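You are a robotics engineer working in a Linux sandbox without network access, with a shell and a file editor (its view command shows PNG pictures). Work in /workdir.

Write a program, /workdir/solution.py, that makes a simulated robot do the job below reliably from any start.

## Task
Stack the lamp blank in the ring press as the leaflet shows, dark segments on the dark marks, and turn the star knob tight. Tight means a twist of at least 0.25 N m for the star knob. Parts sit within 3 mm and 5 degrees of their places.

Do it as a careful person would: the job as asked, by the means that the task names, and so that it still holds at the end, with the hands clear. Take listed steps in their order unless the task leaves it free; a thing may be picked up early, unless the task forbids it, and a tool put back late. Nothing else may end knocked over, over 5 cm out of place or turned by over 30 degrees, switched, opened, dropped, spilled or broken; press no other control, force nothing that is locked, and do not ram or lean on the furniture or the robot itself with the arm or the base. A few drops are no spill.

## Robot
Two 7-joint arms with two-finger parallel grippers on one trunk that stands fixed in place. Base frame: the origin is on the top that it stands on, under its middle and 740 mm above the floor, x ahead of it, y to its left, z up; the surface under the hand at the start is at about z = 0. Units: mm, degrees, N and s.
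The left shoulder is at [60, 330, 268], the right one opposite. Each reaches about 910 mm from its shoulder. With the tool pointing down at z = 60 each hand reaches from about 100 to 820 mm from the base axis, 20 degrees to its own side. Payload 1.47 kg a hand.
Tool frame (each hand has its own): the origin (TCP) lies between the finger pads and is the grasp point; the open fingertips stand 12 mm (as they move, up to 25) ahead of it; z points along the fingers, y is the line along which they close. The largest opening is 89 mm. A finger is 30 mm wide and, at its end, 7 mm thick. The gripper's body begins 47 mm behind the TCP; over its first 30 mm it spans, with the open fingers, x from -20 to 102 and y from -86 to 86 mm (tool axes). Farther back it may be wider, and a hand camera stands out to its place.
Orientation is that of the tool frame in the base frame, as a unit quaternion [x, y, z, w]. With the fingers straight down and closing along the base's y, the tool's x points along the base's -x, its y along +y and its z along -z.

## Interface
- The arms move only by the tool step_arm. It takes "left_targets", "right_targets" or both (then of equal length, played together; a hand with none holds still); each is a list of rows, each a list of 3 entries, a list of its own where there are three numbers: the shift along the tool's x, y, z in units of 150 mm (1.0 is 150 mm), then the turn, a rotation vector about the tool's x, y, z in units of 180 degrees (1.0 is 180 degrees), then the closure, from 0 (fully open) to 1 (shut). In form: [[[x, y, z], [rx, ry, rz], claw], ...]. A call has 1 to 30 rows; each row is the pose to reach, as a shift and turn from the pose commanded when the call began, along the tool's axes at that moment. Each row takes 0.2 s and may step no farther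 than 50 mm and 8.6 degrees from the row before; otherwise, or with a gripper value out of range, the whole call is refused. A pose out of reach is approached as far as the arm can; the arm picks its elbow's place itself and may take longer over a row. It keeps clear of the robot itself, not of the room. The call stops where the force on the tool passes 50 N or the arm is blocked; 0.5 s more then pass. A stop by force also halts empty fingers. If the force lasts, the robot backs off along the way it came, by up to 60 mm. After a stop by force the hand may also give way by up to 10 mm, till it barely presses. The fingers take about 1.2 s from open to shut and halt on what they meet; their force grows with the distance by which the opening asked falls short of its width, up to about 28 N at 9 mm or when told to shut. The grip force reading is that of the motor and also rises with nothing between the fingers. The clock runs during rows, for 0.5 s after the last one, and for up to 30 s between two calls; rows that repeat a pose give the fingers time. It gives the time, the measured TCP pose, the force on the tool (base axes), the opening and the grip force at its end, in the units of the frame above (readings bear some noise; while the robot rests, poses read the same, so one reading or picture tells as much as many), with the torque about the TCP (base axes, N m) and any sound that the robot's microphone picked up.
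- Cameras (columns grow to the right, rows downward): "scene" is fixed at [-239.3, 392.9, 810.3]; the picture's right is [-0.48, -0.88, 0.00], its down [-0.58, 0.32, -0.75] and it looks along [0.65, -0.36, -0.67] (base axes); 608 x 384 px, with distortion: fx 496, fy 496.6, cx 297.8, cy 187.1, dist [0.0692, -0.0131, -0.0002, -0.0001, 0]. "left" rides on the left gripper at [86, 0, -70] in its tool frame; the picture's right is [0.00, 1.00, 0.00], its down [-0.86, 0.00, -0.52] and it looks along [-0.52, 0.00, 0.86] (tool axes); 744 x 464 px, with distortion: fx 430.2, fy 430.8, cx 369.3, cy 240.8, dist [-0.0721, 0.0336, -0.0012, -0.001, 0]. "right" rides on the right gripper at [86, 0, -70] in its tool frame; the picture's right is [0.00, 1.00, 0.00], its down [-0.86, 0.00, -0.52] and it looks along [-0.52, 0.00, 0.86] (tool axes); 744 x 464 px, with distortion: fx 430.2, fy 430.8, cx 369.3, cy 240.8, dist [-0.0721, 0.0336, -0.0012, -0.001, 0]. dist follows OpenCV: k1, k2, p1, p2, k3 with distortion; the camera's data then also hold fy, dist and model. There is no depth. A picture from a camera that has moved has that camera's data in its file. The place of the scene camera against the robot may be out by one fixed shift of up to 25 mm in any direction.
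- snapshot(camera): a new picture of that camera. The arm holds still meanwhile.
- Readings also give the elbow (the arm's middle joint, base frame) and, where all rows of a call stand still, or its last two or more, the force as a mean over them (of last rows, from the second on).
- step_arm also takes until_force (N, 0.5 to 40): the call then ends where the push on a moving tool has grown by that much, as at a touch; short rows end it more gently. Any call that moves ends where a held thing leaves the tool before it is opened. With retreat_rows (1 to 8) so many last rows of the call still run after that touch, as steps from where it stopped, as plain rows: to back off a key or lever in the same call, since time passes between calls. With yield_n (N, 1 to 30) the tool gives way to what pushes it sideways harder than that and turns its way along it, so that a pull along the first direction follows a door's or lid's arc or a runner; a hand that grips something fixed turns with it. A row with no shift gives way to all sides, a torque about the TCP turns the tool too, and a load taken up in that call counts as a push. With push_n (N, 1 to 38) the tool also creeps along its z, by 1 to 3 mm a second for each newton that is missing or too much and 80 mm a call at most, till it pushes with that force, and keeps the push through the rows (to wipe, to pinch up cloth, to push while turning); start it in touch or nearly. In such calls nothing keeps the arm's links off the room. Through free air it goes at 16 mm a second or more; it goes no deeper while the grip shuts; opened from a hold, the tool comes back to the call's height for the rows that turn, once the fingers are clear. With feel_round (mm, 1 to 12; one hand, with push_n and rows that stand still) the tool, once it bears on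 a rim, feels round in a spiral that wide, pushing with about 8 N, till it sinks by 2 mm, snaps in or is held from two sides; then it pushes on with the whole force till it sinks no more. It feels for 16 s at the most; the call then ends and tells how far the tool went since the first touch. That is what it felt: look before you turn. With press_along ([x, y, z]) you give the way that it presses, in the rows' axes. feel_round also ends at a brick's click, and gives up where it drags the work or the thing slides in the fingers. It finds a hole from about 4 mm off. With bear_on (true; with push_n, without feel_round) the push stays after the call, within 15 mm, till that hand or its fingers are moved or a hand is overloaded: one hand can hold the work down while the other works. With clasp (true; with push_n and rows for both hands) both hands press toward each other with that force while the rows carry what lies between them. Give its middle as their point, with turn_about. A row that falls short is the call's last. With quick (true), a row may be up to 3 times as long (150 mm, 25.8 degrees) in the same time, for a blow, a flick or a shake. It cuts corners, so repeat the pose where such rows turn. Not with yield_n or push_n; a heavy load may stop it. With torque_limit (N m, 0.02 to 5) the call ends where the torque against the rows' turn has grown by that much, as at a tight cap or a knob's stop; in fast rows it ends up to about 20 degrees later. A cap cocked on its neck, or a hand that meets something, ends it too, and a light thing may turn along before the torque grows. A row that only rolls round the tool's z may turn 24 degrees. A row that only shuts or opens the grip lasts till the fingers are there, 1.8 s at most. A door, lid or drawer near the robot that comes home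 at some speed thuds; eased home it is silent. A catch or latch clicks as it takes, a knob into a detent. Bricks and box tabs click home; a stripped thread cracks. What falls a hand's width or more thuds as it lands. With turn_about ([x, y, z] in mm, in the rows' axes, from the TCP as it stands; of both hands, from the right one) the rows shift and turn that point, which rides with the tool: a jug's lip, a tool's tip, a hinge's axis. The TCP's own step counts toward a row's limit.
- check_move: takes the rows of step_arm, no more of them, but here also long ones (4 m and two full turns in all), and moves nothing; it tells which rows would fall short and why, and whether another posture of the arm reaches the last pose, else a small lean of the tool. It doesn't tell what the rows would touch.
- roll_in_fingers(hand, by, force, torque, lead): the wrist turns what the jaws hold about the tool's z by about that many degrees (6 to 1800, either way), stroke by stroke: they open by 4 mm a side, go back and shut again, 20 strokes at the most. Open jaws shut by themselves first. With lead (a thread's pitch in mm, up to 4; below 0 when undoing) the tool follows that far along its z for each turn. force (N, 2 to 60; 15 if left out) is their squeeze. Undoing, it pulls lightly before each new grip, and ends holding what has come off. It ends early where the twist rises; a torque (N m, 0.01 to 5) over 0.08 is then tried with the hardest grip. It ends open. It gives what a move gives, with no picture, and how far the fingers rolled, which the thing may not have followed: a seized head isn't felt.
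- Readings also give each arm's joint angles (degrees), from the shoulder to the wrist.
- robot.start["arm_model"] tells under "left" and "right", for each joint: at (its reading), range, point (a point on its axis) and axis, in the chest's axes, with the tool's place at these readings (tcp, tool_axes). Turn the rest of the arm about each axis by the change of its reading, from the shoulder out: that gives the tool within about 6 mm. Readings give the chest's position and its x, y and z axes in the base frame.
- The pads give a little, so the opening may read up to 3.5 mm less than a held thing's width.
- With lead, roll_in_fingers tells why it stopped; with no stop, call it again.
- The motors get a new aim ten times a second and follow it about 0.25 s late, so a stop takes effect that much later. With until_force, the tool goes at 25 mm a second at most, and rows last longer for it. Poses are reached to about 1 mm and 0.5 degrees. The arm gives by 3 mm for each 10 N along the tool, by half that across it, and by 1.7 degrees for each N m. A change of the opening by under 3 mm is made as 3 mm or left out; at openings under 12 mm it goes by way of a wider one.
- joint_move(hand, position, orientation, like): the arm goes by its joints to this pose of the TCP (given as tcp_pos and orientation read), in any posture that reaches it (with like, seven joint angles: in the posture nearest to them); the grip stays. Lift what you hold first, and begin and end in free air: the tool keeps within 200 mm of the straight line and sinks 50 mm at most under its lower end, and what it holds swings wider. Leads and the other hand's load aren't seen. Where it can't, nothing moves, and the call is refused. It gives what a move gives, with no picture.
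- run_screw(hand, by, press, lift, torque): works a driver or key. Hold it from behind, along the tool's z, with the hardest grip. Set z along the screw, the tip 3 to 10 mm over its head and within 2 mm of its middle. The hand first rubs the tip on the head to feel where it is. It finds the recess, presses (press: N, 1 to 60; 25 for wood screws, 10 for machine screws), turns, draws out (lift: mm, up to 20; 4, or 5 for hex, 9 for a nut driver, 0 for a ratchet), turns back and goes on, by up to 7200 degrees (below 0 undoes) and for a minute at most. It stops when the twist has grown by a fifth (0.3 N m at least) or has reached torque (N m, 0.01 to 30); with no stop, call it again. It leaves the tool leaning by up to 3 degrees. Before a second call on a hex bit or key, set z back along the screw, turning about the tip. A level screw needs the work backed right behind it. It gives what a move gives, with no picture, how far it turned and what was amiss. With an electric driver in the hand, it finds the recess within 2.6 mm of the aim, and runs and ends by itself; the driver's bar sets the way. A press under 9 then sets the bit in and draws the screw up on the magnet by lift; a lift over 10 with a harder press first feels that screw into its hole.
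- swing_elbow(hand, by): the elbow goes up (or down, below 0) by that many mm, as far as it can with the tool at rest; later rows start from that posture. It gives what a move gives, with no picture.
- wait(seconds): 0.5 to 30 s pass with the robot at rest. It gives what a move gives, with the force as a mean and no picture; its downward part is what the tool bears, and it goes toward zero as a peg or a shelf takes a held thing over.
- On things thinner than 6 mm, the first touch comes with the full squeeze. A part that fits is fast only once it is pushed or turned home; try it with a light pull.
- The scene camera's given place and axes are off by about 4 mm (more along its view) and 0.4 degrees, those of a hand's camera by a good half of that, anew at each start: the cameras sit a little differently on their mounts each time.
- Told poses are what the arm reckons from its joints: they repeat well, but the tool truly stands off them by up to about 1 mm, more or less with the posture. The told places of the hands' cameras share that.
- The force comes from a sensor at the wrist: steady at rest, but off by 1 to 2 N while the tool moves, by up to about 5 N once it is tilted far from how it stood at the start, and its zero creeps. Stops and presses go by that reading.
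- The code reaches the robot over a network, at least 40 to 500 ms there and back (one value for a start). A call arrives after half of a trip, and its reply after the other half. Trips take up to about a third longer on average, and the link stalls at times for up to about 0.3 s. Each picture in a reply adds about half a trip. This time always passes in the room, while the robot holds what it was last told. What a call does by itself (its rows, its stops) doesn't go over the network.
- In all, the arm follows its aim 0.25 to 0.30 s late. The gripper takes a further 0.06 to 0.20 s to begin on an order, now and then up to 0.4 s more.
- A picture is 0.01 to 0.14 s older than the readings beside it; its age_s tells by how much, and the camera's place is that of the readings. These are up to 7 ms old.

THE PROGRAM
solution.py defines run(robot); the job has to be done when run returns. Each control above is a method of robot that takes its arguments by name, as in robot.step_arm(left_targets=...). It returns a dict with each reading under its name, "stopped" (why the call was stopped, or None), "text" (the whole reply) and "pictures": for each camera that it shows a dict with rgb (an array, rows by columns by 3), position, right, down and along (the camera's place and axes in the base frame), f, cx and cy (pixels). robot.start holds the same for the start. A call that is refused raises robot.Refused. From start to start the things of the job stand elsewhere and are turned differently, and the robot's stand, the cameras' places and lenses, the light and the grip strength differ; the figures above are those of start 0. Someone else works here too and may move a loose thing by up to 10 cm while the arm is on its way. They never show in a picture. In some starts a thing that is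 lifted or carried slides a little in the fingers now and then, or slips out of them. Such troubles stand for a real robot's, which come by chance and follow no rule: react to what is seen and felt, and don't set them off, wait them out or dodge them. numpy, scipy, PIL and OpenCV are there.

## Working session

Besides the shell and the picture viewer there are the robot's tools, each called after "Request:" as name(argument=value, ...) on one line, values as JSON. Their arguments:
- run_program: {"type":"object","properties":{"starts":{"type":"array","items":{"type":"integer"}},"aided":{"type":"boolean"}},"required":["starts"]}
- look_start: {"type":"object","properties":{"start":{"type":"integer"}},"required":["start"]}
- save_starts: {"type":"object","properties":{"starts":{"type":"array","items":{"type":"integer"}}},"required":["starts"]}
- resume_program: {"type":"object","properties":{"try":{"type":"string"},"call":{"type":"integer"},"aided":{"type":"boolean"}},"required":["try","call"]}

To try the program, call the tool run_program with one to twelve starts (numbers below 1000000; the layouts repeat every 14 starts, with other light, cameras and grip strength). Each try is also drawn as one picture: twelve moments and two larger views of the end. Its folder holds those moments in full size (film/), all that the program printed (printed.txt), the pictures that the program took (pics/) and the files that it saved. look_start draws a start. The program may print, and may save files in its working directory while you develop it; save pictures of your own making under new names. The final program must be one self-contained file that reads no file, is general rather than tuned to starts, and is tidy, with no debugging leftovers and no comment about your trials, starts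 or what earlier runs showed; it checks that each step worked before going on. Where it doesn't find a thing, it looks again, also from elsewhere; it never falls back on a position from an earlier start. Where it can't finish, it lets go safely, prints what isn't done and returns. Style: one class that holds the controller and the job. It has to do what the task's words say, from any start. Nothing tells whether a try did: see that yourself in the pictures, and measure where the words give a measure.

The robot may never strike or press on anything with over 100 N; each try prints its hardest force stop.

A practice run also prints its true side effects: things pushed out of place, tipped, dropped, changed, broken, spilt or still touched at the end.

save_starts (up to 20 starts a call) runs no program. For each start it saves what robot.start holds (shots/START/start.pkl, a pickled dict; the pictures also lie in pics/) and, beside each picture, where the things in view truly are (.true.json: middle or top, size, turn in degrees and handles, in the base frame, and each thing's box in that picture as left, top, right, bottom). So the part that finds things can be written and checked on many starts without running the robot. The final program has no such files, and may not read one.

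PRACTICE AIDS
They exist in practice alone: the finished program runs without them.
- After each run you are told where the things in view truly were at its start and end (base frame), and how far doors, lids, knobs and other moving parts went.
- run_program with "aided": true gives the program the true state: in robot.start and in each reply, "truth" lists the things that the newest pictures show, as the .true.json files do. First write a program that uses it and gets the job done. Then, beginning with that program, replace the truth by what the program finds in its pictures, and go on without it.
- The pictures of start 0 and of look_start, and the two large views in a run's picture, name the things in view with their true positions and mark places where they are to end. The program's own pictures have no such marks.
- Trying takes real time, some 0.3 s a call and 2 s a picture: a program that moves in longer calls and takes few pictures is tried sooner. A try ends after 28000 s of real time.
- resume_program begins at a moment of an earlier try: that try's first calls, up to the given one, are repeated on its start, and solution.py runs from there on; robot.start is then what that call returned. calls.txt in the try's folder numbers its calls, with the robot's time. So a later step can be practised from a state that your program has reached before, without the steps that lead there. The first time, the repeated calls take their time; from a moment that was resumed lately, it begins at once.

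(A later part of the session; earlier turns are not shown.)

```bash
cd /workdir && cat src/c_fit.py src/d_find.py
```

```text
# ---------------------------------------------------------------- fitting shapes to the edges in pictures

def edges_of(outline, z, spacing, contrast=(0, 0, 0), side=0):
    """Points along a counter-clockwise outline, as rows of place, direction, outward normal, contrast and side.

    The contrast is the colour inside less that outside, zero where it is unknown. The side tells when the edge is
    used: 1 where the wall under it faces the camera, -1 where it faces away, 0 always.
    """
    rows = []
    for start, end in zip(outline, np.roll(outline, -1, 0)):
        length = norm(end - start)
        count, (x, y) = max(1, int(length / spacing)), (end - start) / length
        rows += [(*(start + (end - start) * (k + 1) / (count + 1)), z, x, y, 0, y, -x, 0, *contrast, side)
                 for k in range(count)]
    return np.array(rows)


def carry_edges(frame, edges):
    axes = frame[:3, :3].T
    return np.c_[carry(frame, edges[:, :3]), edges[:, 3:6] @ axes, edges[:, 6:9] @ axes, edges[:, 9:]]


def press_edges():
    marks = [edges_of(trapezium(47, 73, 2) @ turn(2, 90 * k)[:2, :2].T, PLATE_TOP, 3, (-0.6, -0.6, -0.5)) for k in range(4)]
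    marks = np.vstack(marks)
    marks = marks[np.abs((marks[:, :2] * marks[:, 3:5]).sum(1)) > 0.9 * norm(marks[:, :2])]
    pale = (-0.2, 0.1, 0.97)
    return np.vstack([marks, edges_of(octagon(HUB_APOTHEM), FENCE_TOP, 4, pale, -1),
                      edges_of(octagon(FENCE_INNER)[::-1], FENCE_TOP, 6, pale, -1),
                      edges_of(octagon(FENCE_OUTER), FENCE_TOP, 6, pale, -1),
                      edges_of(oblong(*PLATE_HALF), PLATE_TOP, 8, (0.8, 0.4, -0.45), -1)])


def finger_edges(opening):
    """The tips of the pads and of the fingers, in tool axes."""
    tip, dark = fingertip(opening), (-0.58, -0.58, -0.58)
    rows = [(x, side * opening / 2, tip - 2.6, 1, 0, 0, 0, -side, 0, *dark, 0) for side in (1, -1) for x in range(-11, 12, 2)]
    rows += [(15, side * (opening / 2 + y), tip - 1.5, 0, 1, 0, 0, 0, 1, *dark, 0) for side in (1, -1) for y in np.linspace(3, 6, 8)]
    return np.array(rows)


def part_edges(kind):
    """The upper edges of a part, and the lower ones where their walls show."""
    rows = []
    for outline, bottom, top in prisms(kind)[-1:] if kind == 'star knob' else prisms(kind):
        rows += [edges_of(outline, top, 2.5), edges_of(outline, bottom, 5, side=1)]
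    if 'segment' not in kind:
        rows.append(edges_of(circle(7 if kind == 'star knob' else HOLE_RADIUS, 20), KINDS[kind].height, 2.5))
    return np.vstack(rows)


def edge_offsets(view, mask, frame, edges, reach, faint=False):
    """Looks for each edge point within reach pixels. Gives the points found, the change of their picture's
    place per mm of shift, and how many pixels off they were seen; also how many points were looked for."""
    points, along, outward, contrast, side = np.split(carry_edges(frame, edges), (3, 6, 9, 12), 1)
    sight = view.frame[:3, 3] - points
    facing = (sight * outward).sum(1) / norm(sight)
    pixels = project(view, points)
    slope = np.stack([project(view, points + step) - pixels for step in np.eye(3) * 0.1], -1) / 0.1
    normal = np.einsum('nij,nj->ni', slope, along)[:, ::-1] * (1, -1)
    normal *= np.sign(np.einsum('ni,nij,nj->n', normal, slope, outward))[:, None] / (norm(normal)[:, None] + 1e-9)
    steps = np.arange(-reach - 1.5, reach + 1.51, 0.5)
    trace = pixels[:, None] + normal[:, None] * steps[:, None]
    used = (sample(mask, trace).min(1) > 0) & np.choose(side[:, 0].astype(int) + 1, [facing < 0.02, True, facing > 0.15])
    if not used.any():
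        return np.zeros((0, 3)), np.zeros((0, 3)), np.zeros(0), 0
    profile, contrast = sample(view.rgb, trace[used]), contrast[used]
    drop = (profile[:, :-4] - profile[:, 4:]) / np.sqrt(profile.mean((1, 2), keepdims=True) + 0.05)
    strength = np.where(contrast.any(1)[:, None], np.einsum('nsc,nc->ns', drop, contrast), norm(drop))
    middle, steps = strength[:, 1:-1], steps[3:-3]
    peaks = (middle >= strength[:, :-2]) & (middle >= strength[:, 2:]) & (middle > (0.02 if faint else 0.07))
    best = (peaks * np.sqrt(np.abs(middle)) * np.exp(-0.7 * (steps / reach) ** 2)).argmax(1)
    rows = np.arange(len(best))
    before, peak, after = (strength[rows, best + k] for k in range(3))
    offset = steps[best] + 0.25 * (before - after) / np.minimum(before - 2 * peak + after, -1e-6)
    found = peaks[rows, best]
    return points[used][found], np.einsum('ni,nij->nj', normal, slope)[used][found], offset[found], int(used.sum())


def motion_rows(frame, points, slopes):
    """Pixels per mm and per degree of a motion of the points along and about a frame's axes."""
    return np.c_[slopes @ frame[:3, :3], np.radians(np.cross(points - frame[:3, 3], slopes)) @ frame[:3, :3]]


def robust_step(rows, offsets, so_far, spread, scale):
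    """Least squares that distrusts large offsets and keeps the whole change near zero by its spread."""
    step, pull = np.zeros(len(spread)), 1 / np.asarray(spread, float) ** 2
    for softness in (3, 2, 1, 1):
        weight = 1 / (1 + ((offsets - rows @ step) / (scale * softness)) ** 2) ** 2
        step = np.linalg.solve((rows.T * weight) @ rows + np.diag(pull), (rows.T * weight) @ offsets - pull * so_far)
    return step


# How far a thing may be off along and about its axes.
ON_TABLE = (8, 8, 1e-3, 1e-3, 1e-3, 15)
ON_TABLE_NEAR = (3, 3, 1, 1e-3, 1e-3, 1)
HELD_FAST, HELD_LOOSELY = (1, 0.7, 1, 0.02, 0.1, 0.02), (3, 0.7, 3, 0.02, 3, 0.02)


def fit_edges(views, masks, edges, frame, spread=ON_TABLE, reaches=(6, 4, 3, 2, 2), faint=False):
    """Moves a shape onto its edges. Gives its pose, the share of its edge points that agree and their number."""
    change, agreeing, sought = np.zeros(6), 0, 0
    for reach in reaches:
        moved = frame @ twist_pose(change)
        found = [edge_offsets(view, mask, moved, edges, reach, faint) for view, mask in zip(views, masks)]
        points, slopes, offsets = (np.concatenate([item[k] for item in found]) for k in range(3))
        rows = motion_rows(moved, points, slopes)
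        step = robust_step(rows, offsets, change, spread, 0.5 + 0.25 * reach)
        change += step
        agreeing, sought = int((np.abs(offsets - rows @ step) < 1.2).sum()), sum(item[3] for item in found)
    return frame @ twist_pose(change), agreeing / max(sought, 1), agreeing


def mount_shift(views, opening):
    """The shift of a camera on its mount that best puts the fingertips' edges where its views step from dark to light."""
    shade, view = np.mean([np.log(view.rgb.mean(-1) + 0.05) for view in views], 0), views[0]
    tips = carry_edges(view.tool, finger_edges(opening))
    lines = np.arange(-9, 9.1, 0.4), np.arange(-9, 9.1, 0.6), np.arange(-18, 18.1, 1.0)
    shifts = np.stack(np.meshgrid(*lines), -1).reshape(-1, 3)
    scores = []
    for some in np.array_split(shifts @ view.told[:3, :3].T, 8):
        inner, outer = (sample(shade, project(view, tips[:, :3] + side * tips[:, 6:9] - some[:, None])) for side in (-0.7, 0.7))
        scores.append(np.minimum(outer - inner, 0.9).mean(1))
    return shifts[np.concatenate(scores).argmax()]


def fit_mounts(views, masks, press, opening):
    """Fits the press and the two cameras' mounts to the press and the fingertips in all views together.
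    Each view may see the press shifted a little."""
    edges, tips = press_edges(), finger_edges(opening)
    spread = np.r_[ON_TABLE_NEAR, np.tile([1.0, 1.0, 1.0, 0.1, 0.1, 0.1], 2), np.full(3 * len(views), 0.12)]
    change = np.zeros(len(spread))
    change[6:9], change[12:15] = (mount_shift([view for view in views if view.hand == hand], opening) for hand in HANDS)
    for reach, near_reach in ((9, 7), (7, 6), (5, 5), (3, 4), (2, 3), (2, 2)):
        moved, blocks, all_offsets = press @ twist_pose(change[:6]), [], []
        for k, (view, mask) in enumerate(zip(views, masks)):
            mount, own = slice(6, 12) if view.hand == 'left' else slice(12, 18), slice(18 + 3 * k, 21 + 3 * k)
            view.frame = view.told @ twist_pose(change[mount])
            for movable, (points, slopes, offsets, _) in enumerate((
                    edge_offsets(view, np.ones_like(mask), view.tool, tips, near_reach),
                    edge_offsets(view, mask, shifted(moved, change[own]), edges, reach))):
                block = np.zeros((len(offsets), len(change)))
                block[:, :6], block[:, own] = movable * motion_rows(moved, points, slopes), movable * slopes
                block[:, mount] = -motion_rows(view.frame, points, slopes)
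                blocks.append(block)
                all_offsets.append(offsets)
        change += robust_step(np.vstack(blocks), np.concatenate(all_offsets), change, spread, 0.5 + 0.4 * reach)
    return press @ twist_pose(change[:6]), {'left': change[6:12], 'right': change[12:18]}


def find_press(views):
    """The press as the best match of its top in the views' common picture of that level, or None."""
    step, origin = 3.0, flat_pose(250, 0)
    points = level_grid(origin, 810, step, PLATE_TOP)
    picture, count = mosaic(views, [view.rgb for view in views], [view.clear for view in views], points)
    picture = np.where(count[..., None] > 0, picture, 1).astype(np.float32)
    best = (0.45, None)
    for yaw in range(-90, 90, 5):
        top = np.ones((91, 91, 3), np.float32)
        wood, plastic, mark = (1.5, 1.3, 0.8), (1.45, 1.4, 1.3), (0.5, 0.42, 0.36)
        layers = [(oblong(*PLATE_HALF), 0, wood), (octagon(FENCE_OUTER), 0, plastic),
                  (octagon(FENCE_INNER), 0, wood), (octagon(HUB_APOTHEM), 0, plastic)]
        layers += [(trapezium(47, 73, 2), 90 * k, mark) for k in range(4)]
        for outline, angle, colour in layers:
            corners = outline @ turn(2, yaw + angle)[:2, :2].T / step + 45
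            cv2.fillPoly(top, [np.round(corners * 16).astype(np.int32)], colour, shift=4)
        _, score, _, (column, row) = cv2.minMaxLoc(cv2.matchTemplate(picture, top, cv2.TM_CCOEFF_NORMED))
        if score > best[0]:
            best = (score, flat_pose(*points[row + 45, column + 45, :2], yaw))
    return best[1]


# ---------------------------------------------------------------- finding things

def paper_image(view):
    """Rises from the table, the floor and the walls to the leaflet's paper; its print is mostly closed over."""
    bright, warm = tones(cv2.blur(view.rgb, (3, 3)))
    paper = np.log(bright + 0.1) + 3 * np.minimum(warm, 0.12 - warm)
    return cv2.GaussianBlur(cv2.morphologyEx(paper, cv2.MORPH_CLOSE, np.ones((9, 9), np.uint8)), (0, 0), 3)


def card_edges(panels, spacing):
    """The outlines of the leaflet's face and, for two panels, of its foot, less the fold between them."""
    edges = []
    for panel in card_solids(np.eye(4))[:panels]:
        rows = edges_of(oblong(*panel.half[:2]), 0, spacing, (0, 0.3, 0.9))
        edges.append(carry_edges(panel.frame, rows[(rows[:, 4] < 0.5) | (panels == 1)]))
    return np.vstack(edges)


def find_card(views, masks):
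    """The leaflet's pose, standing on its foot or pitched like a tent; None if it isn't seen."""
    images = [paper_image(view) for view in views]
    masks = [cv2.erode(mask, np.ones((15, 15), np.uint8)) for mask in masks]
    step, rim, half, origin, slopes, guesses = 8.0, 46, 776.0, flat_pose(250, 0), {}, []
    for pitch, panels in ((0.0, 1), (258.0, 2)):
        rest, edges = pose(axes=turn(1, pitch)), card_edges(panels, 30)
        rest = raised(rest, 7 - carry(rest, edges[:, :3])[:, 2].min())
        points = carry(rest, edges[:, :3])
        inward = np.where(np.abs(edges[:, 4:5]) > 0.5, (1, 0, 0), (0, 1, 0)) * np.sign(points.mean(0) - points)
        for z in set(points[:, 2].round()):
            grid, total, count = level_grid(origin, half + rim * step, step, z), 0, 0
            for view, image, mask in zip(views, images, masks):
                pixels = project(view, grid)
                slope, seen = np.array(np.gradient(sample(image, pixels))[::-1]), sample(mask, pixels).astype(np.float32)
                total, count = total + seen * slope / (np.hypot(*slope) + 0.05), count + seen
            slopes[z] = total / (count + 0.5)
        size, scores = round(2 * half / step) + 1, []
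        for yaw in range(0, 360, 3):
            total = np.zeros((size, size), np.float32)
            for (x, y, z), (dx, dy, _) in zip(points @ turn(2, yaw).T, (inward @ turn(2, yaw).T).astype(np.float32)):
                row, column = round(y / step) + rim, round(x / step) + rim
                slope = slopes[z.round()][:, row:row + size, column:column + size]
                total += dx * slope[0] + dy * slope[1]
            _, score, _, (column, row) = cv2.minMaxLoc(total / len(points))
            scores.append((score, origin @ flat_pose(column * step - half, row * step - half, yaw) @ rest))
        guesses += sorted(scores, key=lambda item: -item[0])[:3]
    fits = [(score, *refit_card(views, masks, guess, (12, 9, 6, 4, 3, 2, 2))) for score, guess in guesses]
    _, frame, share, count = max(fits, key=lambda fit: fit[0] * fit[2] * fit[3] / (fit[3] + 40))
    return frame if share > 0.5 and count > 50 else None


def refit_card(views, masks, frame, reaches):
    """Moves the leaflet onto its edges; only where it stands on its foot is it taken to lie flat."""
    if tilt_of(frame) < 3:
        return fit_edges(views, masks, card_edges(1, 8), frame, ON_TABLE, reaches)
    return fit_edges(views, masks, card_edges(2, 8), frame, (8, 8, 8, 1, 2, 4), reaches)


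def find_table(views, masks, press):
    """For each of the press's four sides, how far off the table ends and whether a wall may stand there."""
    images, step, sides = [tones(view.rgb)[1] for view in views], 3.0, []
    distances = np.arange(150, 1100, step)
    for k in range(4):
        x, y = np.meshgrid(distances, np.arange(-600, 601, 6.0))
        warm, count = mosaic(views, images, masks, carry(press @ flat_pose(0, 0, 90 * k), np.stack([x, y, 0 * x], -1)))
        usable = (count[:, :-6] > 0) & (count[:, 6:] > 0) & (np.abs(warm[:, :-6]) < 0.05)
        rises = (usable & (warm[:, 6:] - warm[:, :-6] > 0.05)).sum(0)
        edges = np.flatnonzero((rises > 0.55 * usable.sum(0)) & (rises >= 10))
        if len(edges):
            index = int(np.mean(edges[edges < edges[0] + 8])) + 3
            band = np.s_[usable[:, index - 3], index + 5:index + 50]
            beyond = warm[band][count[band] > 0]
            sides.append((distances[index], len(beyond) < 400 or np.percentile(beyond, 35) > 0.15))
        else:
            sides.append((distances[np.flatnonzero(usable.sum(0) >= 20).max(initial=0) + 6], True))
    return sides


def side_solids(press, sides):
    """Thick slabs beyond the table's edges: the walls, and where there is none, room for low furniture."""
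    return [solid(press @ flat_pose(0, 0, 90 * k) @ pose((distance + (502 if wall else 600), 0, 0)),
                  (500, 3000, 3000 if wall else 100)) for k, (distance, wall) in enumerate(sides)]


def inside_table(press, sides, points):
    """How far inside the table's edges points lie."""
    local = carry(inverse(press), points)
    return np.min([distance - local @ turn(2, 90 * k)[:, 0] for k, (distance, _) in enumerate(sides)], 0)


def wood_image(view):
    """1 where a view shows wood, 0 where it shows the grey table."""
    bright, warm = tones(view.rgb)
    return ramp(warm + 0.08 * ramp(bright, 1.3, 1.7), 0.07, 0.15)


def stencil(view, kind, frame, step, half):
    """A part's silhouette as a view shows it on the level of its top, on a square grid round the part."""
    out, top, eye = np.zeros((2 * half + 1,) * 2, np.uint8), frame[2, 3] + KINDS[kind].height, view.frame[:3, 3]
    for outline, bottom, upper in prisms(kind):
        rims = [carry(frame, at_height(outline, z)) for z in (bottom, upper)]
        rims = [(eye + (rim - eye) * (top - eye[2]) / (rim[:, 2:] - eye[2]) - frame[:3, 3])[:, :2] for rim in rims]
        for share in np.linspace(0, 1, 5):
            corners = (rims[0] * share + rims[1] * (1 - share)) / step + half
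            cv2.fillPoly(out, [np.round(corners * 16).astype(np.int32)], 1, shift=4)
    return out


def match_part(view, image, mask, kind, near, slack):
    """The best place of a part's silhouette in a view's part image, within slack of a flat pose."""
    size = norm(prisms(kind)[0][0]).max() + 38
    step = size / 45
    centre = flat_pose(*near[:2, 3], z=near[2, 3])
    points = level_grid(centre, size + slack, step, near[2, 3] + KINDS[kind].height)
    pixels = project(view, points)
    patch = (sample(image, pixels) - 0.5) * sample(mask, pixels)
    best = (-1, near)
    for yaw in range(0, 360, 15) if 'segment' in kind else (0,):
        inside = stencil(view, kind, centre @ flat_pose(0, 0, yaw), step, 45)
        around = cv2.dilate(inside, cv2.getStructuringElement(cv2.MORPH_ELLIPSE, (9, 9))) - inside
        rim = inside - cv2.erode(inside, np.ones((7, 7), np.uint8))
        pattern = (inside / inside.sum() + rim / rim.sum()) / 2 - around / around.sum()
        _, score, _, (column, row) = cv2.minMaxLoc(cv2.matchTemplate(patch, pattern.astype(np.float32), cv2.TM_CCORR))
        if score > best[0]:
            best = (score, flat_pose(*points[row + 45, column + 45, :2], yaw, near[2, 3]))
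    return best


def top_colour(views, masks, kind, frame):
    """The middle colour of a part's top, or None where no view shows it."""
    outline, _, top = prisms(kind)[0 if kind == 'shoulder disc' else -1]
    points = carry(frame, np.vstack([at_height(outline * share, top) for share in (0.55, 0.7, 0.8)]))
    colours = np.vstack([sample(view.rgb, project(view, points))[sample(mask, project(view, points)) > 0]
                         for view, mask in zip(views, masks)])
    return np.median(colours, 0) if len(colours) >= len(points) / 2 else None


def colour_fits(kind, colour):
    if colour is None:
        return False
    red, green, blue = colour
    found = (colour.mean(), (red - green) / (red + green + 0.08), (green - blue) / (green + blue + 0.08))
    return all(low <= value <= high for value, (low, high) in zip(found, KINDS[kind].colour))


def footprint(view, z, step):
    """A grid on the level z over what a view shows, as far as that is near enough to be of use."""
    height, width = view.clear.shape
    rim = on_level(view, [(x, y) for x in (0, width / 2, width) for y in (0, height)], z)[:, :2]
    rim = np.clip(rim, view.frame[:2, 3] - 750, view.frame[:2, 3] + 750)
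    return level_grid(flat_pose(*(rim.min(0) + rim.max(0)) / 2), np.ptp(rim, axis=0).max() / 2, step, z)


def ring_mean(image, inner, outer, step):
    line = np.arange(-int(outer / step), int(outer / step) + 1) * step
    radius = np.hypot(*np.meshgrid(line, line))
    ring = ((radius >= inner) & (radius <= outer)).astype(np.float32)
    return cv2.filter2D(image, -1, ring / ring.sum())


def spot_guesses(view, mask, kind, z=0.0):
    """Places of the washer by its dark hole, or of the knob by the orange dot on black."""
    step, points = 2.0, footprint(view, z + KINDS[kind].height, 2.0)
    pixels = project(view, points)
    bright, warm = tones(sample(view.rgb, pixels))
    seen = ring_mean(sample(mask, pixels).astype(np.float32), 0, 12, step) > 0.9
    if kind == 'washer':
        face = ring_mean(bright, 8, 14, step)
        uneven = np.sqrt(np.abs(ring_mean(bright ** 2, 8, 14, step) - face ** 2))
        score = (face - ring_mean(bright, 0, 3, step) - 2 * uneven) / (face + 0.1) * (ring_mean(warm, 8, 14, step) < 0.16)
    else:
        score = 1.5 * (ring_mean(warm, 0, 5, step) - ring_mean(warm, 10, 17, step)) * (ring_mean(bright, 10, 17, step) < 1.2)
    score = (score * seen).astype(np.float32)
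    peaks = np.argwhere((score > 0.17) & (score == cv2.dilate(score, np.ones((15, 15), np.uint8))))
    peaks = sorted(peaks, key=lambda peak: -score[tuple(peak)])[:4]
    return [[(kind, flat_pose(*points[tuple(peak)][:2], yaw, z)) for yaw in ((0,) if kind == 'washer' else (0, 15, 30, 45))]
            for peak in peaks]


def blob_guesses(view, image, mask, kinds):
    """For each patch of wood in a view, the kinds whose colour and silhouette it has, with their places."""
    patches = cv2.morphologyEx((image > 0.5).astype(np.uint8) * mask, cv2.MORPH_OPEN, np.ones((5, 5), np.uint8))
    guesses = []
    for outline in cv2.findContours(patches, cv2.RETR_EXTERNAL, cv2.CHAIN_APPROX_SIMPLE)[0]:
        rim = on_level(view, outline[:, 0], 15)[:, :2].astype(np.float32)
        centre, radius = cv2.minEnclosingCircle(rim)
        if cv2.contourArea(rim) < 600 or radius > 220:
            continue
        matches = []
        for kind in kinds:
            size = norm(prisms(kind)[0][0]).max()
            if radius > 0.7 * size:
                score, frame = match_part(view, image, mask, kind, flat_pose(*centre), abs(radius - size) + 12)
                if score > 0.45 and colour_fits(kind, top_colour([view], [mask], kind, frame)):
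                    matches.append((score, kind, frame))
        guesses.append([(kind, frame) for score, kind, frame in matches if score > max(matches)[0] - 0.15])
    return guesses


def confirm(views, masks, guesses, known=None):
    """The best of some guesses at one thing once they are fitted to all views, or None if none holds.
    Where the thing is known to lie, its colour doesn't count."""
    fits = []
    for kind, frame in guesses:
        near = min(norm(view.frame[:3, 3] - frame[:3, 3]) for view in views) < 280
        frame, share, count = fit_edges(views, masks, part_edges(kind), frame, reaches=(11, 8) * int(near) + (5, 4, 3, 2, 2))
        expected = known is not None and apart(frame, known) < 6
        if share > 0.5 and count > 25 and (expected or colour_fits(kind, top_colour(views, masks, kind, frame))):
            fits.append(Record(kind=kind, frame=frame, share=share, count=count))
    return max(fits, key=lambda fit: fit.share, default=None)


def find_parts(views, masks):
    """All parts that lie flat on the table in the unmasked regions of the views."""
    parts, masks = [], [mask.copy() for mask in masks]
    for view, mask in zip(views, masks):
        image, known = wood_image(view), -1
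        while known < len(parts):
            known = len(parts)
            for guesses in (blob_guesses(view, image, mask, WOODEN) + spot_guesses(view, mask, 'washer')
                            + spot_guesses(view, mask, 'star knob')):
                part = confirm(views, masks, guesses)
                if part and all(apart(part.frame, other.frame) > 28 for other in parts):
                    parts.append(part)
                    blank_part(views, masks, part.kind, part.frame)
    return parts


def blank_part(views, masks, kind, frame, rim=2):
    for view, mask in zip(views, masks):
        for outline, bottom, top in prisms(kind):
            blank_out(view, mask, carry(frame, np.vstack([at_height(outline, bottom), at_height(outline, top)])), rim)


def share_shown(view, mask, kind, frame):
    """How much of a part's top lies in a view's mask."""
    outline, _, top = prisms(kind)[0 if kind == 'shoulder disc' else -1]
    points = np.vstack([at_height(outline * share, top) for share in (0.4, 0.7, 1.0)])
    return (sample(mask, project(view, carry(frame, points))) > 0).mean()


def find_again(view, mask, part):
    """A known part near the place where it was last seen, or None."""
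    guesses = [(part.kind, part.frame)]
    if part.kind in WOODEN:
        guesses.append((part.kind, match_part(view, wood_image(view), mask, part.kind, part.frame, 16)[1]))
    else:
        guesses += [guess for group in spot_guesses(view, mask, part.kind) for guess in group
                    if apart(guess[1], part.frame) < 20]
    return confirm([view], [mask], guesses, part.frame)


def lies_at(view, mask, kind, seat):
    """Whether a view shows a part's top edges where they are when it lies in a seat."""
    outline, _, top = prisms(kind)[-1]
    frame, share, _ = fit_edges([view], [mask], edges_of(outline, top, 2.5), seat, (3, 3, 0.3, 1e-3, 1e-3, 4),
                                (6, 4, 3, 2, 2), faint=True)
    return share > 0.35 and apart(frame, seat) < 3.5


def ridge_images(view):
    """For eight directions in a view, where the colour steps sharply across that direction, even in shadow."""
    logs, ridges = np.log(view.rgb + 0.05), []
    slope_x, slope_y = cv2.Sobel(logs, -1, 1, 0) / 8, cv2.Sobel(logs, -1, 0, 1) / 8
    across, down = np.meshgrid(np.arange(-6, 7), np.arange(-6, 7))
    for x, y in circle(1, 16)[:8]:
        line = np.exp(-((across * x + down * y) / 0.7) ** 2 - ((across * y - down * x) / 4) ** 2)
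        step = norm(cv2.filter2D(float(x) * slope_x + float(y) * slope_y, -1, line / line.sum()))
        ridges.append(ramp(step / (cv2.GaussianBlur(step, (0, 0), 2.5) + 0.006), 0.7, 1.35))
    return np.array(ridges)


def ridge_scores(view, ridges, edges, frames):
    """For each of some poses of a shape, how much of its edges lies on ridges that run the same way."""
    pixels = project(view, np.einsum('fij,nj->fni', frames[:, :3, :3], edges[:, :3]) + frames[:, None, :3, 3])
    middle = frames[len(frames) // 2]
    along = project(view, carry(middle, edges[:, :3] + edges[:, 3:6])) - project(view, carry(middle, edges[:, :3]))
    direction = np.round(np.arctan2(-along[:, 0], along[:, 1]) / (np.pi / 8)).astype(int) % 8
    return sum(sample(ridges[k], pixels[:, direction == k]).sum(1) for k in set(direction)) / len(edges)


def fit_hold(view, kind, in_tool):
    """A held part's pose in tool axes, or None; between the pads it can only have slid and swivelled."""
    outline, _, top = prisms(kind)[-1]
    edges = [edges_of(outline, top, 2.5)]
    if 'segment' not in kind:
        edges += [edges_of(circle(7, 16), top, 3)] if kind == 'star knob' else [
            edges_of(circle(HOLE_RADIUS, 16), z, 3) for z in (0, top)]
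    centre = carry(in_tool, (0, 0, top / 2))
    sight = centre - CAMERA_PLACE
    pivot = pose(centre, turn(1, np.degrees(np.arctan2(sight[0], sight[2]))))
    edges, ridges = carry_edges(inverse(pivot) @ in_tool, np.vstack(edges)), ridge_images(view)
    changes = np.stack(np.meshgrid(np.arange(-12, 12.1, 0.4), np.arange(-8, 18.1, 1), np.arange(-24, 24.1, 3)), -1).reshape(-1, 3)
    frames = np.tile(np.eye(4), (len(changes), 1, 1))
    frames[:, :3, :3], frames[:, 0, 3], frames[:, 2, 3] = turn(1, changes[:, 2]), changes[:, 0], changes[:, 1]
    frames = view.tool @ pivot @ frames
    wide = [cv2.dilate(ridge, np.ones((3, 3), np.uint8)) for ridge in ridges]
    scores = ridge_scores(view, wide, edges, frames) - 0.03 * norm(changes / (3, 6, 8))
    fits = []
    for spread in [HELD_FAST] + [HELD_LOOSELY] * 5:
        index = np.argmin(norm(changes)) if spread is HELD_FAST else np.argmax(scores)
        frame = fit_edges([view], [np.ones_like(view.clear)], edges, frames[index], spread, (4, 3, 2, 2), faint=True)[0]
        change = inverse(view.tool @ pivot) @ frame
        doubt = 0.03 * norm([change[0, 3] / 3, change[2, 3] / 6, tilt_of(change) / 8]) + 0.16 * (spread is HELD_LOOSELY)
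        fits.append((ridge_scores(view, ridges, edges, frame[None])[0] - doubt, pivot @ change @ inverse(pivot) @ in_tool))
        if spread is HELD_LOOSELY:
            scores[norm((changes - changes[index]) / (1, 2.5, 7)) < 1] = -1
    score, frame = max(fits, key=lambda fit: fit[0])
    return frame if score > 0.3 else None


def table_mask(view, mask, press, sides):
    """Limits a mask to the table."""
    height, width = mask.shape
    columns, rows = np.meshgrid(np.arange(2, width, 4), np.arange(2, height, 4))
    points = on_level(view, np.stack([columns, rows], -1), 0)
    inside = (inside_table(press, sides, points) > 12) & (norm(points - view.frame[:3, 3]) < 1000)
    return mask * cv2.resize(inside.reshape(rows.shape).astype(np.uint8), (width, height), interpolation=cv2.INTER_NEAREST)
```

```bash
cd /workdir && cat src/g_work.py
```

```text
    # ------------------------------------------------------------ looking

    def look(self, hand, picture=None):
        """A new view from a hand's camera, with balanced colours and the robot masked out."""
        view = make_view(picture or self.robot.snapshot(camera=hand)['pictures'][hand], hand, self.tool(hand))
        view.frame = view.told @ twist_pose(self.mounts[hand])
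        view.rgb /= self.grey[hand]
        hide_robot(view, *({one: reading(one) for one in HANDS} for reading in (self.joints, self.tool, self.opening)))
        return view

    def look_round(self):
        """Four views from each hand; only the last joint turns, since the room isn't known yet."""
        views = []
        for hand in HANDS:
            joints = self.joints(hand)
            views.append(self.look(hand))
            for roll in sorted(wrap(joints[6] + np.array([90, 180, 270])), key=lambda angle: abs(angle - joints[6])):
                self.swing(hand, np.r_[joints[:6], np.clip(roll, -155, 155)])
                views.append(self.look(hand))
            grey = table_grey(views[-4:])
            self.grey[hand] = self.grey[hand] * grey
            for view in views[-4:]:
                view.rgb /= grey
        return views

    def survey(self):
        """Finds the press, calibrates the cameras on it, and finds the leaflet, the walls and the parts.
        Tells whether the press was found."""
        for _ in range(3):
            views = self.look_round()
            press = find_press(views)
            if press is not None:
                break
            for hand in HANDS:
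                self.slide(hand, raised(self.tool(hand), 60), until_force=8)
        else:
            return False
        masks = [mask_without(view, press_solids(press)[2:]) for view in views]
        press, self.mounts = fit_mounts(views, masks, press, self.opening('left'))
        self.press = raised(press, -press[2, 3])
        self.card = find_card(views, [mask_without(view, press_solids(self.press)) for view in views])
        masks = [mask_without(view, press_solids(self.press) + self.card_bodies(), 6) for view in views]
        self.sides = find_table(views, masks, self.press)
        self.places = self.open_places()
        self.unseen = np.ones(len(self.places))
        self.take_stock(views)
        return True

    def open_places(self):
        """A grid over all of the table where a part could lie."""
        points = level_grid(self.press, 900, 30, 10).reshape(-1, 3)
        bodies = press_solids(self.press) + self.card_bodies() + PEDESTALS['left'] + PEDESTALS['right'] + TRUNK
        room = np.min([gap_to(body, points) for body in bodies] + [inside_table(self.press, self.sides, points)], 0)
        reach = np.min([norm(points[:, :2] - SHOULDER[hand][:2]) for hand in HANDS], 0)
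        return points[(room > 12) & (reach < 900)]

    def take_stock(self, views):
        """Brings the list of loose parts up to date with what some views show."""
        hidden = press_solids(self.press) + self.stack_bodies() + self.card_bodies()
        masks = [table_mask(view, mask_without(view, hidden, 3), self.press, self.sides) for view in views]
        if self.held:
            blank_part(views, masks, self.held.kind, self.tool(self.held.hand) @ self.held.frame, 12)
        probes = self.places[:, None] + box_corners((-22, -22, -10), (22, 22, 16))
        for view, mask in zip(views, masks):
            shown = ramp((sample(mask, project(view, probes)) > 0).mean(1), 0.6, 0.9)
            self.unseen *= 1 - shown * sureness(view.frame[:3, 3], self.places)
        for part in sorted(self.loose, key=lambda part: norm(part.frame[:3, 3] - views[0].frame[:3, 3])):
            self.check_part(part, views[0], masks[0])
            if any(part is other for other in self.loose):
                blank_part(views, masks, part.kind, part.frame, 4)
        for part in find_parts(views, masks):
            if all(apart(part.frame, other.frame) > 28 for other in self.loose):
                part.seen_from, part.seen_in = min(norm(view.frame[:3, 3] - part.frame[:3, 3]) for view in views), views[0].told
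                self.loose.append(part)

    def check_part(self, part, view, mask):
        """Corrects a loose part's place by a view, or forgets the part if the view shows that it is gone."""
        shown, distance = share_shown(view, mask, part.kind, part.frame), norm(view.frame[:3, 3] - part.frame[:3, 3])
        if shown > 0.45 and distance < 520:
            found = find_again(view, mask, part)
            if found and (distance < max(part.seen_from, 260) or apart(found.frame, part.frame) > 6):
                part.frame, part.seen_from, part.seen_in = found.frame, distance, view.told
            elif not found and shown > 0.9 and distance < 400:
                self.forget(part)

    def forget(self, part):
        self.loose = [other for other in self.loose if other is not part]
        self.suspect(part.frame[:3, 3], 170)

    def suspect(self, place, radius):
        """Marks the table round a place as to be looked at again."""
        self.unseen = np.maximum(self.unseen, 20 * np.exp(-2 * norm(self.places[:, :2] - place[:2]) / (0.6 * radius)))

    def search(self):
        """Takes the look that is likeliest to show a missing part, by what hasn't been seen well of the table."""
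        odds = self.unseen * np.exp(-(norm(self.places - self.press[:3, 3]) / 500) ** 2)
        crowd, targets = np.exp(-(norm(self.places[:, None] - self.places) / 120) ** 2) @ odds, []
        for _ in range(4):
            targets.append(self.places[crowd.argmax()])
            crowd *= norm(self.places - targets[-1]) > 220
        tools = [viewing_pose(target, yaw, lean, 330) for target in targets for lean in (5, 31, 55)
                 for yaw in np.arange(self.random.uniform(0, 30), 360, 30)]
        bodies = TRUNK + PEDESTALS['left'] + PEDESTALS['right'] + self.card_bodies() + self.stack_bodies()
        shown = np.array([in_sight(tool, self.places, bodies) for tool in tools])
        index, view = self.look_from(tools, 500 * (1 - shown @ odds / (shown @ odds).max()))
        if view is not None:
            self.take_stock([view])
        self.unseen *= 1 - 0.6 * shown[np.argmax(shown @ odds) if view is None else index]

    def look_from(self, tools, tolls):
        """Looks with either hand from the best of some tool poses. Gives its index and the view, or None for both."""
        plans = []
        for hand in HANDS:
            options = self.approaches(hand, [[tool] for tool in tools], self.opening(hand), [], tolls=tolls)
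            if options:
                sights = np.array([carry(tools[k], CAMERA_PLACE + np.outer(range(90, 331, 40), CAMERA_AXIS)) for k in options.index])
                gaps = norm(sights[:, :, None] - arm_balls(hand, options.joints)[:, None]) - ARM_BALLS[:, 4]
                options.cost += 3 * np.maximum(60 - gaps.min((1, 2)), 0)
                plans.append(((options.cost + TRAVEL_COST * joint_distance(options.joints, self.joints(hand))).min(), hand, options))
        for _, hand, options in sorted(plans, key=lambda plan: plan[0]):
            index = self.travel(hand, options)
            if index is not None:
                return options.index[index], self.look(hand)
        return None, None

    # ------------------------------------------------------------ handling parts

    def holds(self):
        return -5 < self.opening(self.held.hand) - self.held.width < 3

    def touch_down(self, hand, goal, force=4.0):
        """Lowers the tool to a little under a pose, the last of the way slowly, till it touches.
        Gives how far above the pose it stopped."""
        if self.tool(hand)[2, 3] < goal[2, 3] + 13 or self.slide(hand, raised(goal, 11), step=4, until_force=force + 4):
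            self.slide(hand, raised(goal, -3.5), step=1.2, until_force=force)
        return self.tool(hand)[2, 3] - goal[2, 3]

    def feel_round(self, hand, width):
        """Lets the held part, which bears on a rim, feel for its way down."""
        rows = [[[0, 0, 0], [0, 0, 0], self.closure[hand]]] * 5
        self.state = self.robot.step_arm(**{hand + '_targets': rows}, push_n=8, feel_round=width,
                                         press_along=list(-self.tool(hand)[2, :3]))

    def lift_to(self, hand, z):
        self.slide(hand, raised(self.tool(hand), z - self.tool(hand)[2, 3]), step=12)

    def pick(self, plan):
        """Takes a part as planned, after a last look at it; tells whether the hand holds it."""
        hand, part, grip = plan.hand, plan.part, plan.grip
        self.set_jaws(hand, grip.width + plan.play)
        index = self.travel(hand, plan)
        if index is None:
            return False
        away = np.subtract(*plan.ways[plan.index[index]])[:3, 3]
        view = self.look(hand)
        self.take_stock([view])
        if part.seen_in is not view.told:
            self.forget(part)
            return False
        hover = self.tool(hand)
        tool = min((part.frame @ flat_pose(0, 0, yaw) @ grip.tool for yaw in symmetries(part.kind, 2)),
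                   key=lambda tool: turn_between(tool, hover))
        bodies = self.neighbours(part) + self.stack_bodies()
        if apart(shifted(tool, away), hover) > 18 or turn_between(tool, hover) > 14 or hand_gap(
                [hover, shifted(tool, 0.65 * away), tool], hand_points(self.opening(hand)), bodies) < 1:
            return False
        posture = self.joints(hand)
        self.slide(hand, shifted(tool, 0.65 * away))
        if self.slide(hand, tool, step=4, until_force=6):
            self.set_jaws(hand, 0)
            self.held = Record(hand=hand, kind=part.kind, frame=inverse(self.tool(hand)) @ part.frame, width=grip.width)
            self.held.frame[1, 3] = inverse(grip.tool)[1, 3]
            self.held.first = self.held.frame
            if self.holds():
                self.loose = [other for other in self.loose if other is not part]
            else:
                self.held = None
                self.set_jaws(hand, grip.width + plan.play)
        self.slide(hand, shifted(tool, away), step=12)
        if self.held is None:
            self.mishaps.append((hand, posture))
        return self.held is not None and self.check_hold() is not None

    def check_hold(self):
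        """Looks how the held part lies in the fingers. Gives the view, or None if the part is gone."""
        if not self.holds():
            return self.lose()
        view = self.look(self.held.hand)
        frame = fit_hold(view, self.held.kind, self.held.frame)
        self.held.frame = self.held.frame if frame is None else frame
        return view

    def lose(self):
        """Notes that the held part has left the fingers."""
        hand, self.held = self.held.hand, None
        self.suspect(self.tool(hand)[:3, 3], 250)
        self.set_jaws(hand, 60)

    def sight_press(self, view):
        """The press as a near view shows it, which is what counts for a part seen in the same view.
        The mean of these sightings becomes the press's known place."""
        mask = mask_without(view, press_solids(self.press)[2:])
        blank_part([view], [mask], self.held.kind, self.tool(self.held.hand) @ self.held.frame, 6)
        for part in self.stack:
            blank_part([view], [mask], part.kind, part.frame, 5)
        frame, share, count = fit_edges([view], [mask], press_edges(), self.press, ON_TABLE_NEAR, (8, 6, 4, 3, 2, 2))
        if share < 0.5 or count < 25:
            return self.press
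        self.sightings.append(frame[:2, 3])
        self.press = flat_pose(*np.median(self.sightings, 0), yaw_of(self.press))
        return frame

    def aim(self, over):
        """Holds the part at a pose and looks, until its hold is known. Gives the last view, or None if it is gone."""
        for _ in range(3):
            hold = self.held.frame
            self.slide(self.held.hand, over @ inverse(hold))
            view = self.check_hold()
            if view is None or moved_by(hold, self.held.frame) < 3:
                break
        return view

    def seat_segment(self, over_fence, seat):
        """Touches the fence with the held segment, then lowers it into the pocket; it has to sink by the fence's height."""
        hand, rim = self.held.hand, FENCE_TOP - PLATE_TOP
        outside, inside = (raised(frame, seat[2, 3] - frame[2, 3]) @ inverse(self.held.frame) for frame in (over_fence, seat))
        self.slide(hand, raised(outside, 32))
        level = self.touch_down(hand, raised(outside, rim), 3)
        if level > 8:
            return False
        if not self.state['stopped']:
            return self.touch_down(hand, outside) < 2.5
        self.slide(hand, raised(outside, level + rim + 3), raised(inside, level + rim + 3), step=1.5, until_force=8)
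        if self.touch_down(hand, raised(inside, level)) > 3 and self.state['stopped']:
            self.feel_round(hand, 3)
        return self.tool(hand)[2, 3] < inside[2, 3] + level + 3

    def find_rod(self, seat, depth):
        """Lowers the held part till the rod stands that deep in its hole; tells whether it does."""
        hand = self.held.hand
        tip = raised(seat, ROD_TOP - seat[2, 3]) @ inverse(self.held.frame)
        self.slide(hand, raised(tip, 7))
        if not self.slide(hand, raised(tip, -depth - 3), step=1.2, until_force=3):
            self.feel_round(hand, 4)
        return self.tool(hand)[2, 3] < tip[2, 3] - depth

    def thread_on(self, seat):
        """Puts the held part over the rod and lowers it onto the stack."""
        hand = self.held.hand
        if not self.find_rod(seat, 5):
            return False
        z = (seat @ inverse(self.held.frame))[2, 3]
        for _ in range(3):
            if self.touch_down(hand, raised(self.tool(hand), z - self.tool(hand)[2, 3])) < 3.5:
                return True
            self.feel_round(hand, 2)
        return False

    def screw_on(self, seat):
        """Starts the held knob on the rod with one stroke; tells whether it then withstands a light pull."""
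        hand = self.held.hand
        self.roll(hand, -STROKE / 2 - self.wound(hand))
        knob = self.tool(hand) @ self.held.frame
        tip = shifted(self.tool(hand), (*seat[:2, 3], ROD_TOP) - knob[:3, 3])
        self.slide(hand, raised(tip, 7))
        if self.touch_down(hand, raised(tip, -4), 3) > 2.7:
            self.feel_round(hand, 4)
        if abs(self.tool(hand)[2, 3] - tip[2, 3] + 2.5) > 5:
            return False
        self.roll(hand, STROKE, push_n=4)
        z = self.tool(hand)[2, 3]
        self.slide(hand, raised(self.tool(hand), 11), step=0.8, until_force=4)
        return self.tool(hand)[2, 3] < z + 4

    def new_stroke(self, hand, place):
        """Lets go of the knob, winds the hand back by whole faces of the knob and grips again at a place."""
        self.set_jaws(hand, KINDS['star knob'].width + 12)
        self.roll(hand, -30 * round((STROKE / 2 + self.wound(hand)) / 30))
        self.slide(hand, pose(place, tool_axes(yaw_of(self.tool(hand)) + 180)))
        self.set_jaws(hand, 0)

    def tighten(self, hand):
        """Runs the knob down the rod stroke by stroke, and turns it till it resists well over the twist asked.
        Tells whether it does."""
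        self.held, place, twists = None, self.tool(hand)[:3, 3], [0.55, 0.55, 0.45, 0.45, 0.35]
        for _ in range(20):
            self.new_stroke(hand, place)
            start = self.wound(hand)
            self.roll(hand, STROKE, torque_limit=0.15)
            place[2] -= THREAD_PITCH * (self.wound(hand) - start) / 360
            if self.state['stopped'] and twists:
                self.new_stroke(hand, place)
                self.state = self.robot.roll_in_fingers(hand=hand, by=90, torque=twists.pop(0), lead=THREAD_PITCH)
                if 'twist' in (self.state['stopped'] or ''):
                    return True
        return False

    def let_go(self, hand, width, z):
        """Opens the fingers and lifts them to a height."""
        self.held = None
        self.set_jaws(hand, width + 12)
        self.lift_to(hand, z)

    def carry_to(self, spot):
        """Carries the held part over a spot or, with none given, over a seat. Gives its way down from there, or None."""
        options = self.plan_put(self.held.hand, self.held.kind, self.held.frame, self.held.width, spot)
        index = options and self.travel(self.held.hand, options)
        if not self.holds():
            self.lose()
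        return None if index is None or not self.held else options.ways[options.index[index]]

    def put_in(self):
        """Takes the held part to its seat; if it doesn't go in, it is still held."""
        hand, kind = self.held.hand, self.held.kind
        way = self.carry_to(None)
        if way is None:
            return
        back, posture, way = self.tool(hand), self.joints(hand), inverse(self.press) @ np.array(way)
        if kind == 'star knob':
            self.make_way(hand, np.array([np.r_[posture[:6], roll] for roll in (-100, 0, 100)]))
        for attempt in range(3):
            view = self.aim(self.press @ way[1])
            if view is None or moved_by(self.held.first, self.held.frame) > (5 if kind == 'star knob' else 12):
                break
            height, seat = self.tool(hand)[2, 3], levelled(self.press @ way[-1])
            if 'segment' in kind:
                fitted = self.seat_segment(*self.sight_press(view) @ way[[2, -1]])
            else:
                fitted = self.screw_on(seat) if kind == 'star knob' else self.thread_on(seat)
            if not (fitted and self.holds()):
                self.lift_to(hand, height)
            elif self.leave_seated(height, seat, attempt == 0):
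                self.stack.append(Record(kind=kind, frame=levelled(self.press @ way[-1])))
                self.mishaps = []
                break
        else:
            self.mishaps.append((hand, posture))
        self.slide(hand, pose(back[:3, 3], self.tool(hand)[:3, :3]))

    def leave_seated(self, height, seat, look):
        """Lets go of a seated part and lifts the hand to a height; the knob is turned tight first.
        A segment that then isn't seen in its seat is taken up again. Tells whether the part was left."""
        held, hand, grip = self.held, self.held.hand, self.tool(self.held.hand)
        if held.kind == 'star knob':
            self.tight = self.tighten(hand)
        self.let_go(hand, held.width, height)
        if look and 'segment' in held.kind:
            view = self.look(hand)
            if not lies_at(view, mask_without(view, press_solids(self.press)[2:]), held.kind, seat):
                self.slide(hand, grip, step=2, until_force=4)
                self.set_jaws(hand, 0)
                self.held = held
                self.lift_to(hand, height)
        return self.held is None

    def set_down(self, first=None):
        """Puts the held part on the table: at the spot given, else at the first free one that the arm gets to."""
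        hand, kind = self.held.hand, self.held.kind
        for spot in [first] * (first is not None) + self.spots(self.held, [hand], hand):
            way = self.carry_to(spot)
            view = way and self.aim(raised(way[-1], 45))
            if not self.held:
                return
            if not view:
                continue
            self.take_stock([view])
            if hand_gap(way[-1:], part_points(kind), self.neighbours()) > 4:
                height = self.tool(hand)[2, 3] + HOVER - 45
                self.touch_down(hand, way[-1] @ inverse(self.held.frame))
                self.let_go(hand, self.held.width, height)
                self.loose.append(Record(kind=kind, frame=way[-1], seen_from=300, seen_in=None))
                return
        self.touch_down(hand, raised(self.tool(hand), -(self.tool(hand) @ self.held.frame)[2, 3]))
        self.let_go(hand, self.held.width, self.tool(hand)[2, 3] + HOVER)
        self.suspect(self.tool(hand)[:3, 3], 170)

    # ------------------------------------------------------------ the whole job

    def next_part(self):
        """One try at the part that comes next: a look for it, a move to a better spot, or the move into the press."""
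        kind = ORDER[len(self.stack)]
        parts = [part for part in self.loose if part.kind == kind]
        plan = self.plan_transfer(parts) if parts else None
        if plan is None:
            for part in parts:
                self.forget(part)
            return self.search()
        if self.pick(plan) and plan.spot is None:
            self.put_in()
        if self.held:
            self.set_down(plan.spot)

    def build(self):
        """Stacks part after part, till all are in or one has had too many tries."""
        tries = 0
        while len(self.stack) < len(ORDER) and tries < 30:
            count = len(self.stack)
            self.next_part()
            tries = (tries + 1) * (len(self.stack) == count)

    def stand_back(self):
        """Puts down what is still held, and takes the hands away from the press."""
        if self.held:
            self.set_down()
        rod = carry(self.press, (0, 0, ROD_TOP))
        for hand in HANDS:
            if norm(self.tool(hand)[:3, 3] - rod) < 250:
                rests = self.rests(hand)
                rests.cost += np.maximum(300 - norm(link_frames(hand, rests.joints)[0][:, 6] - rod), 0)
                self.travel(hand, rests)

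    def run(self):
        if self.survey():
            try:
                self.build()
            except self.robot.Refused as refusal:
                print(f'A move was refused: {refusal}')
            self.stand_back()
        else:
            print('The ring press was not found.')
        if len(self.stack) < len(ORDER):
            print(f'Not done: {", ".join(ORDER[len(self.stack):])} not stacked, and the star knob not turned tight.')
        else:
            print('Done.' if self.tight else 'Not done: all is stacked, but the star knob is not tight.')


def run(robot):
    LampBlankJob(robot).run()
```

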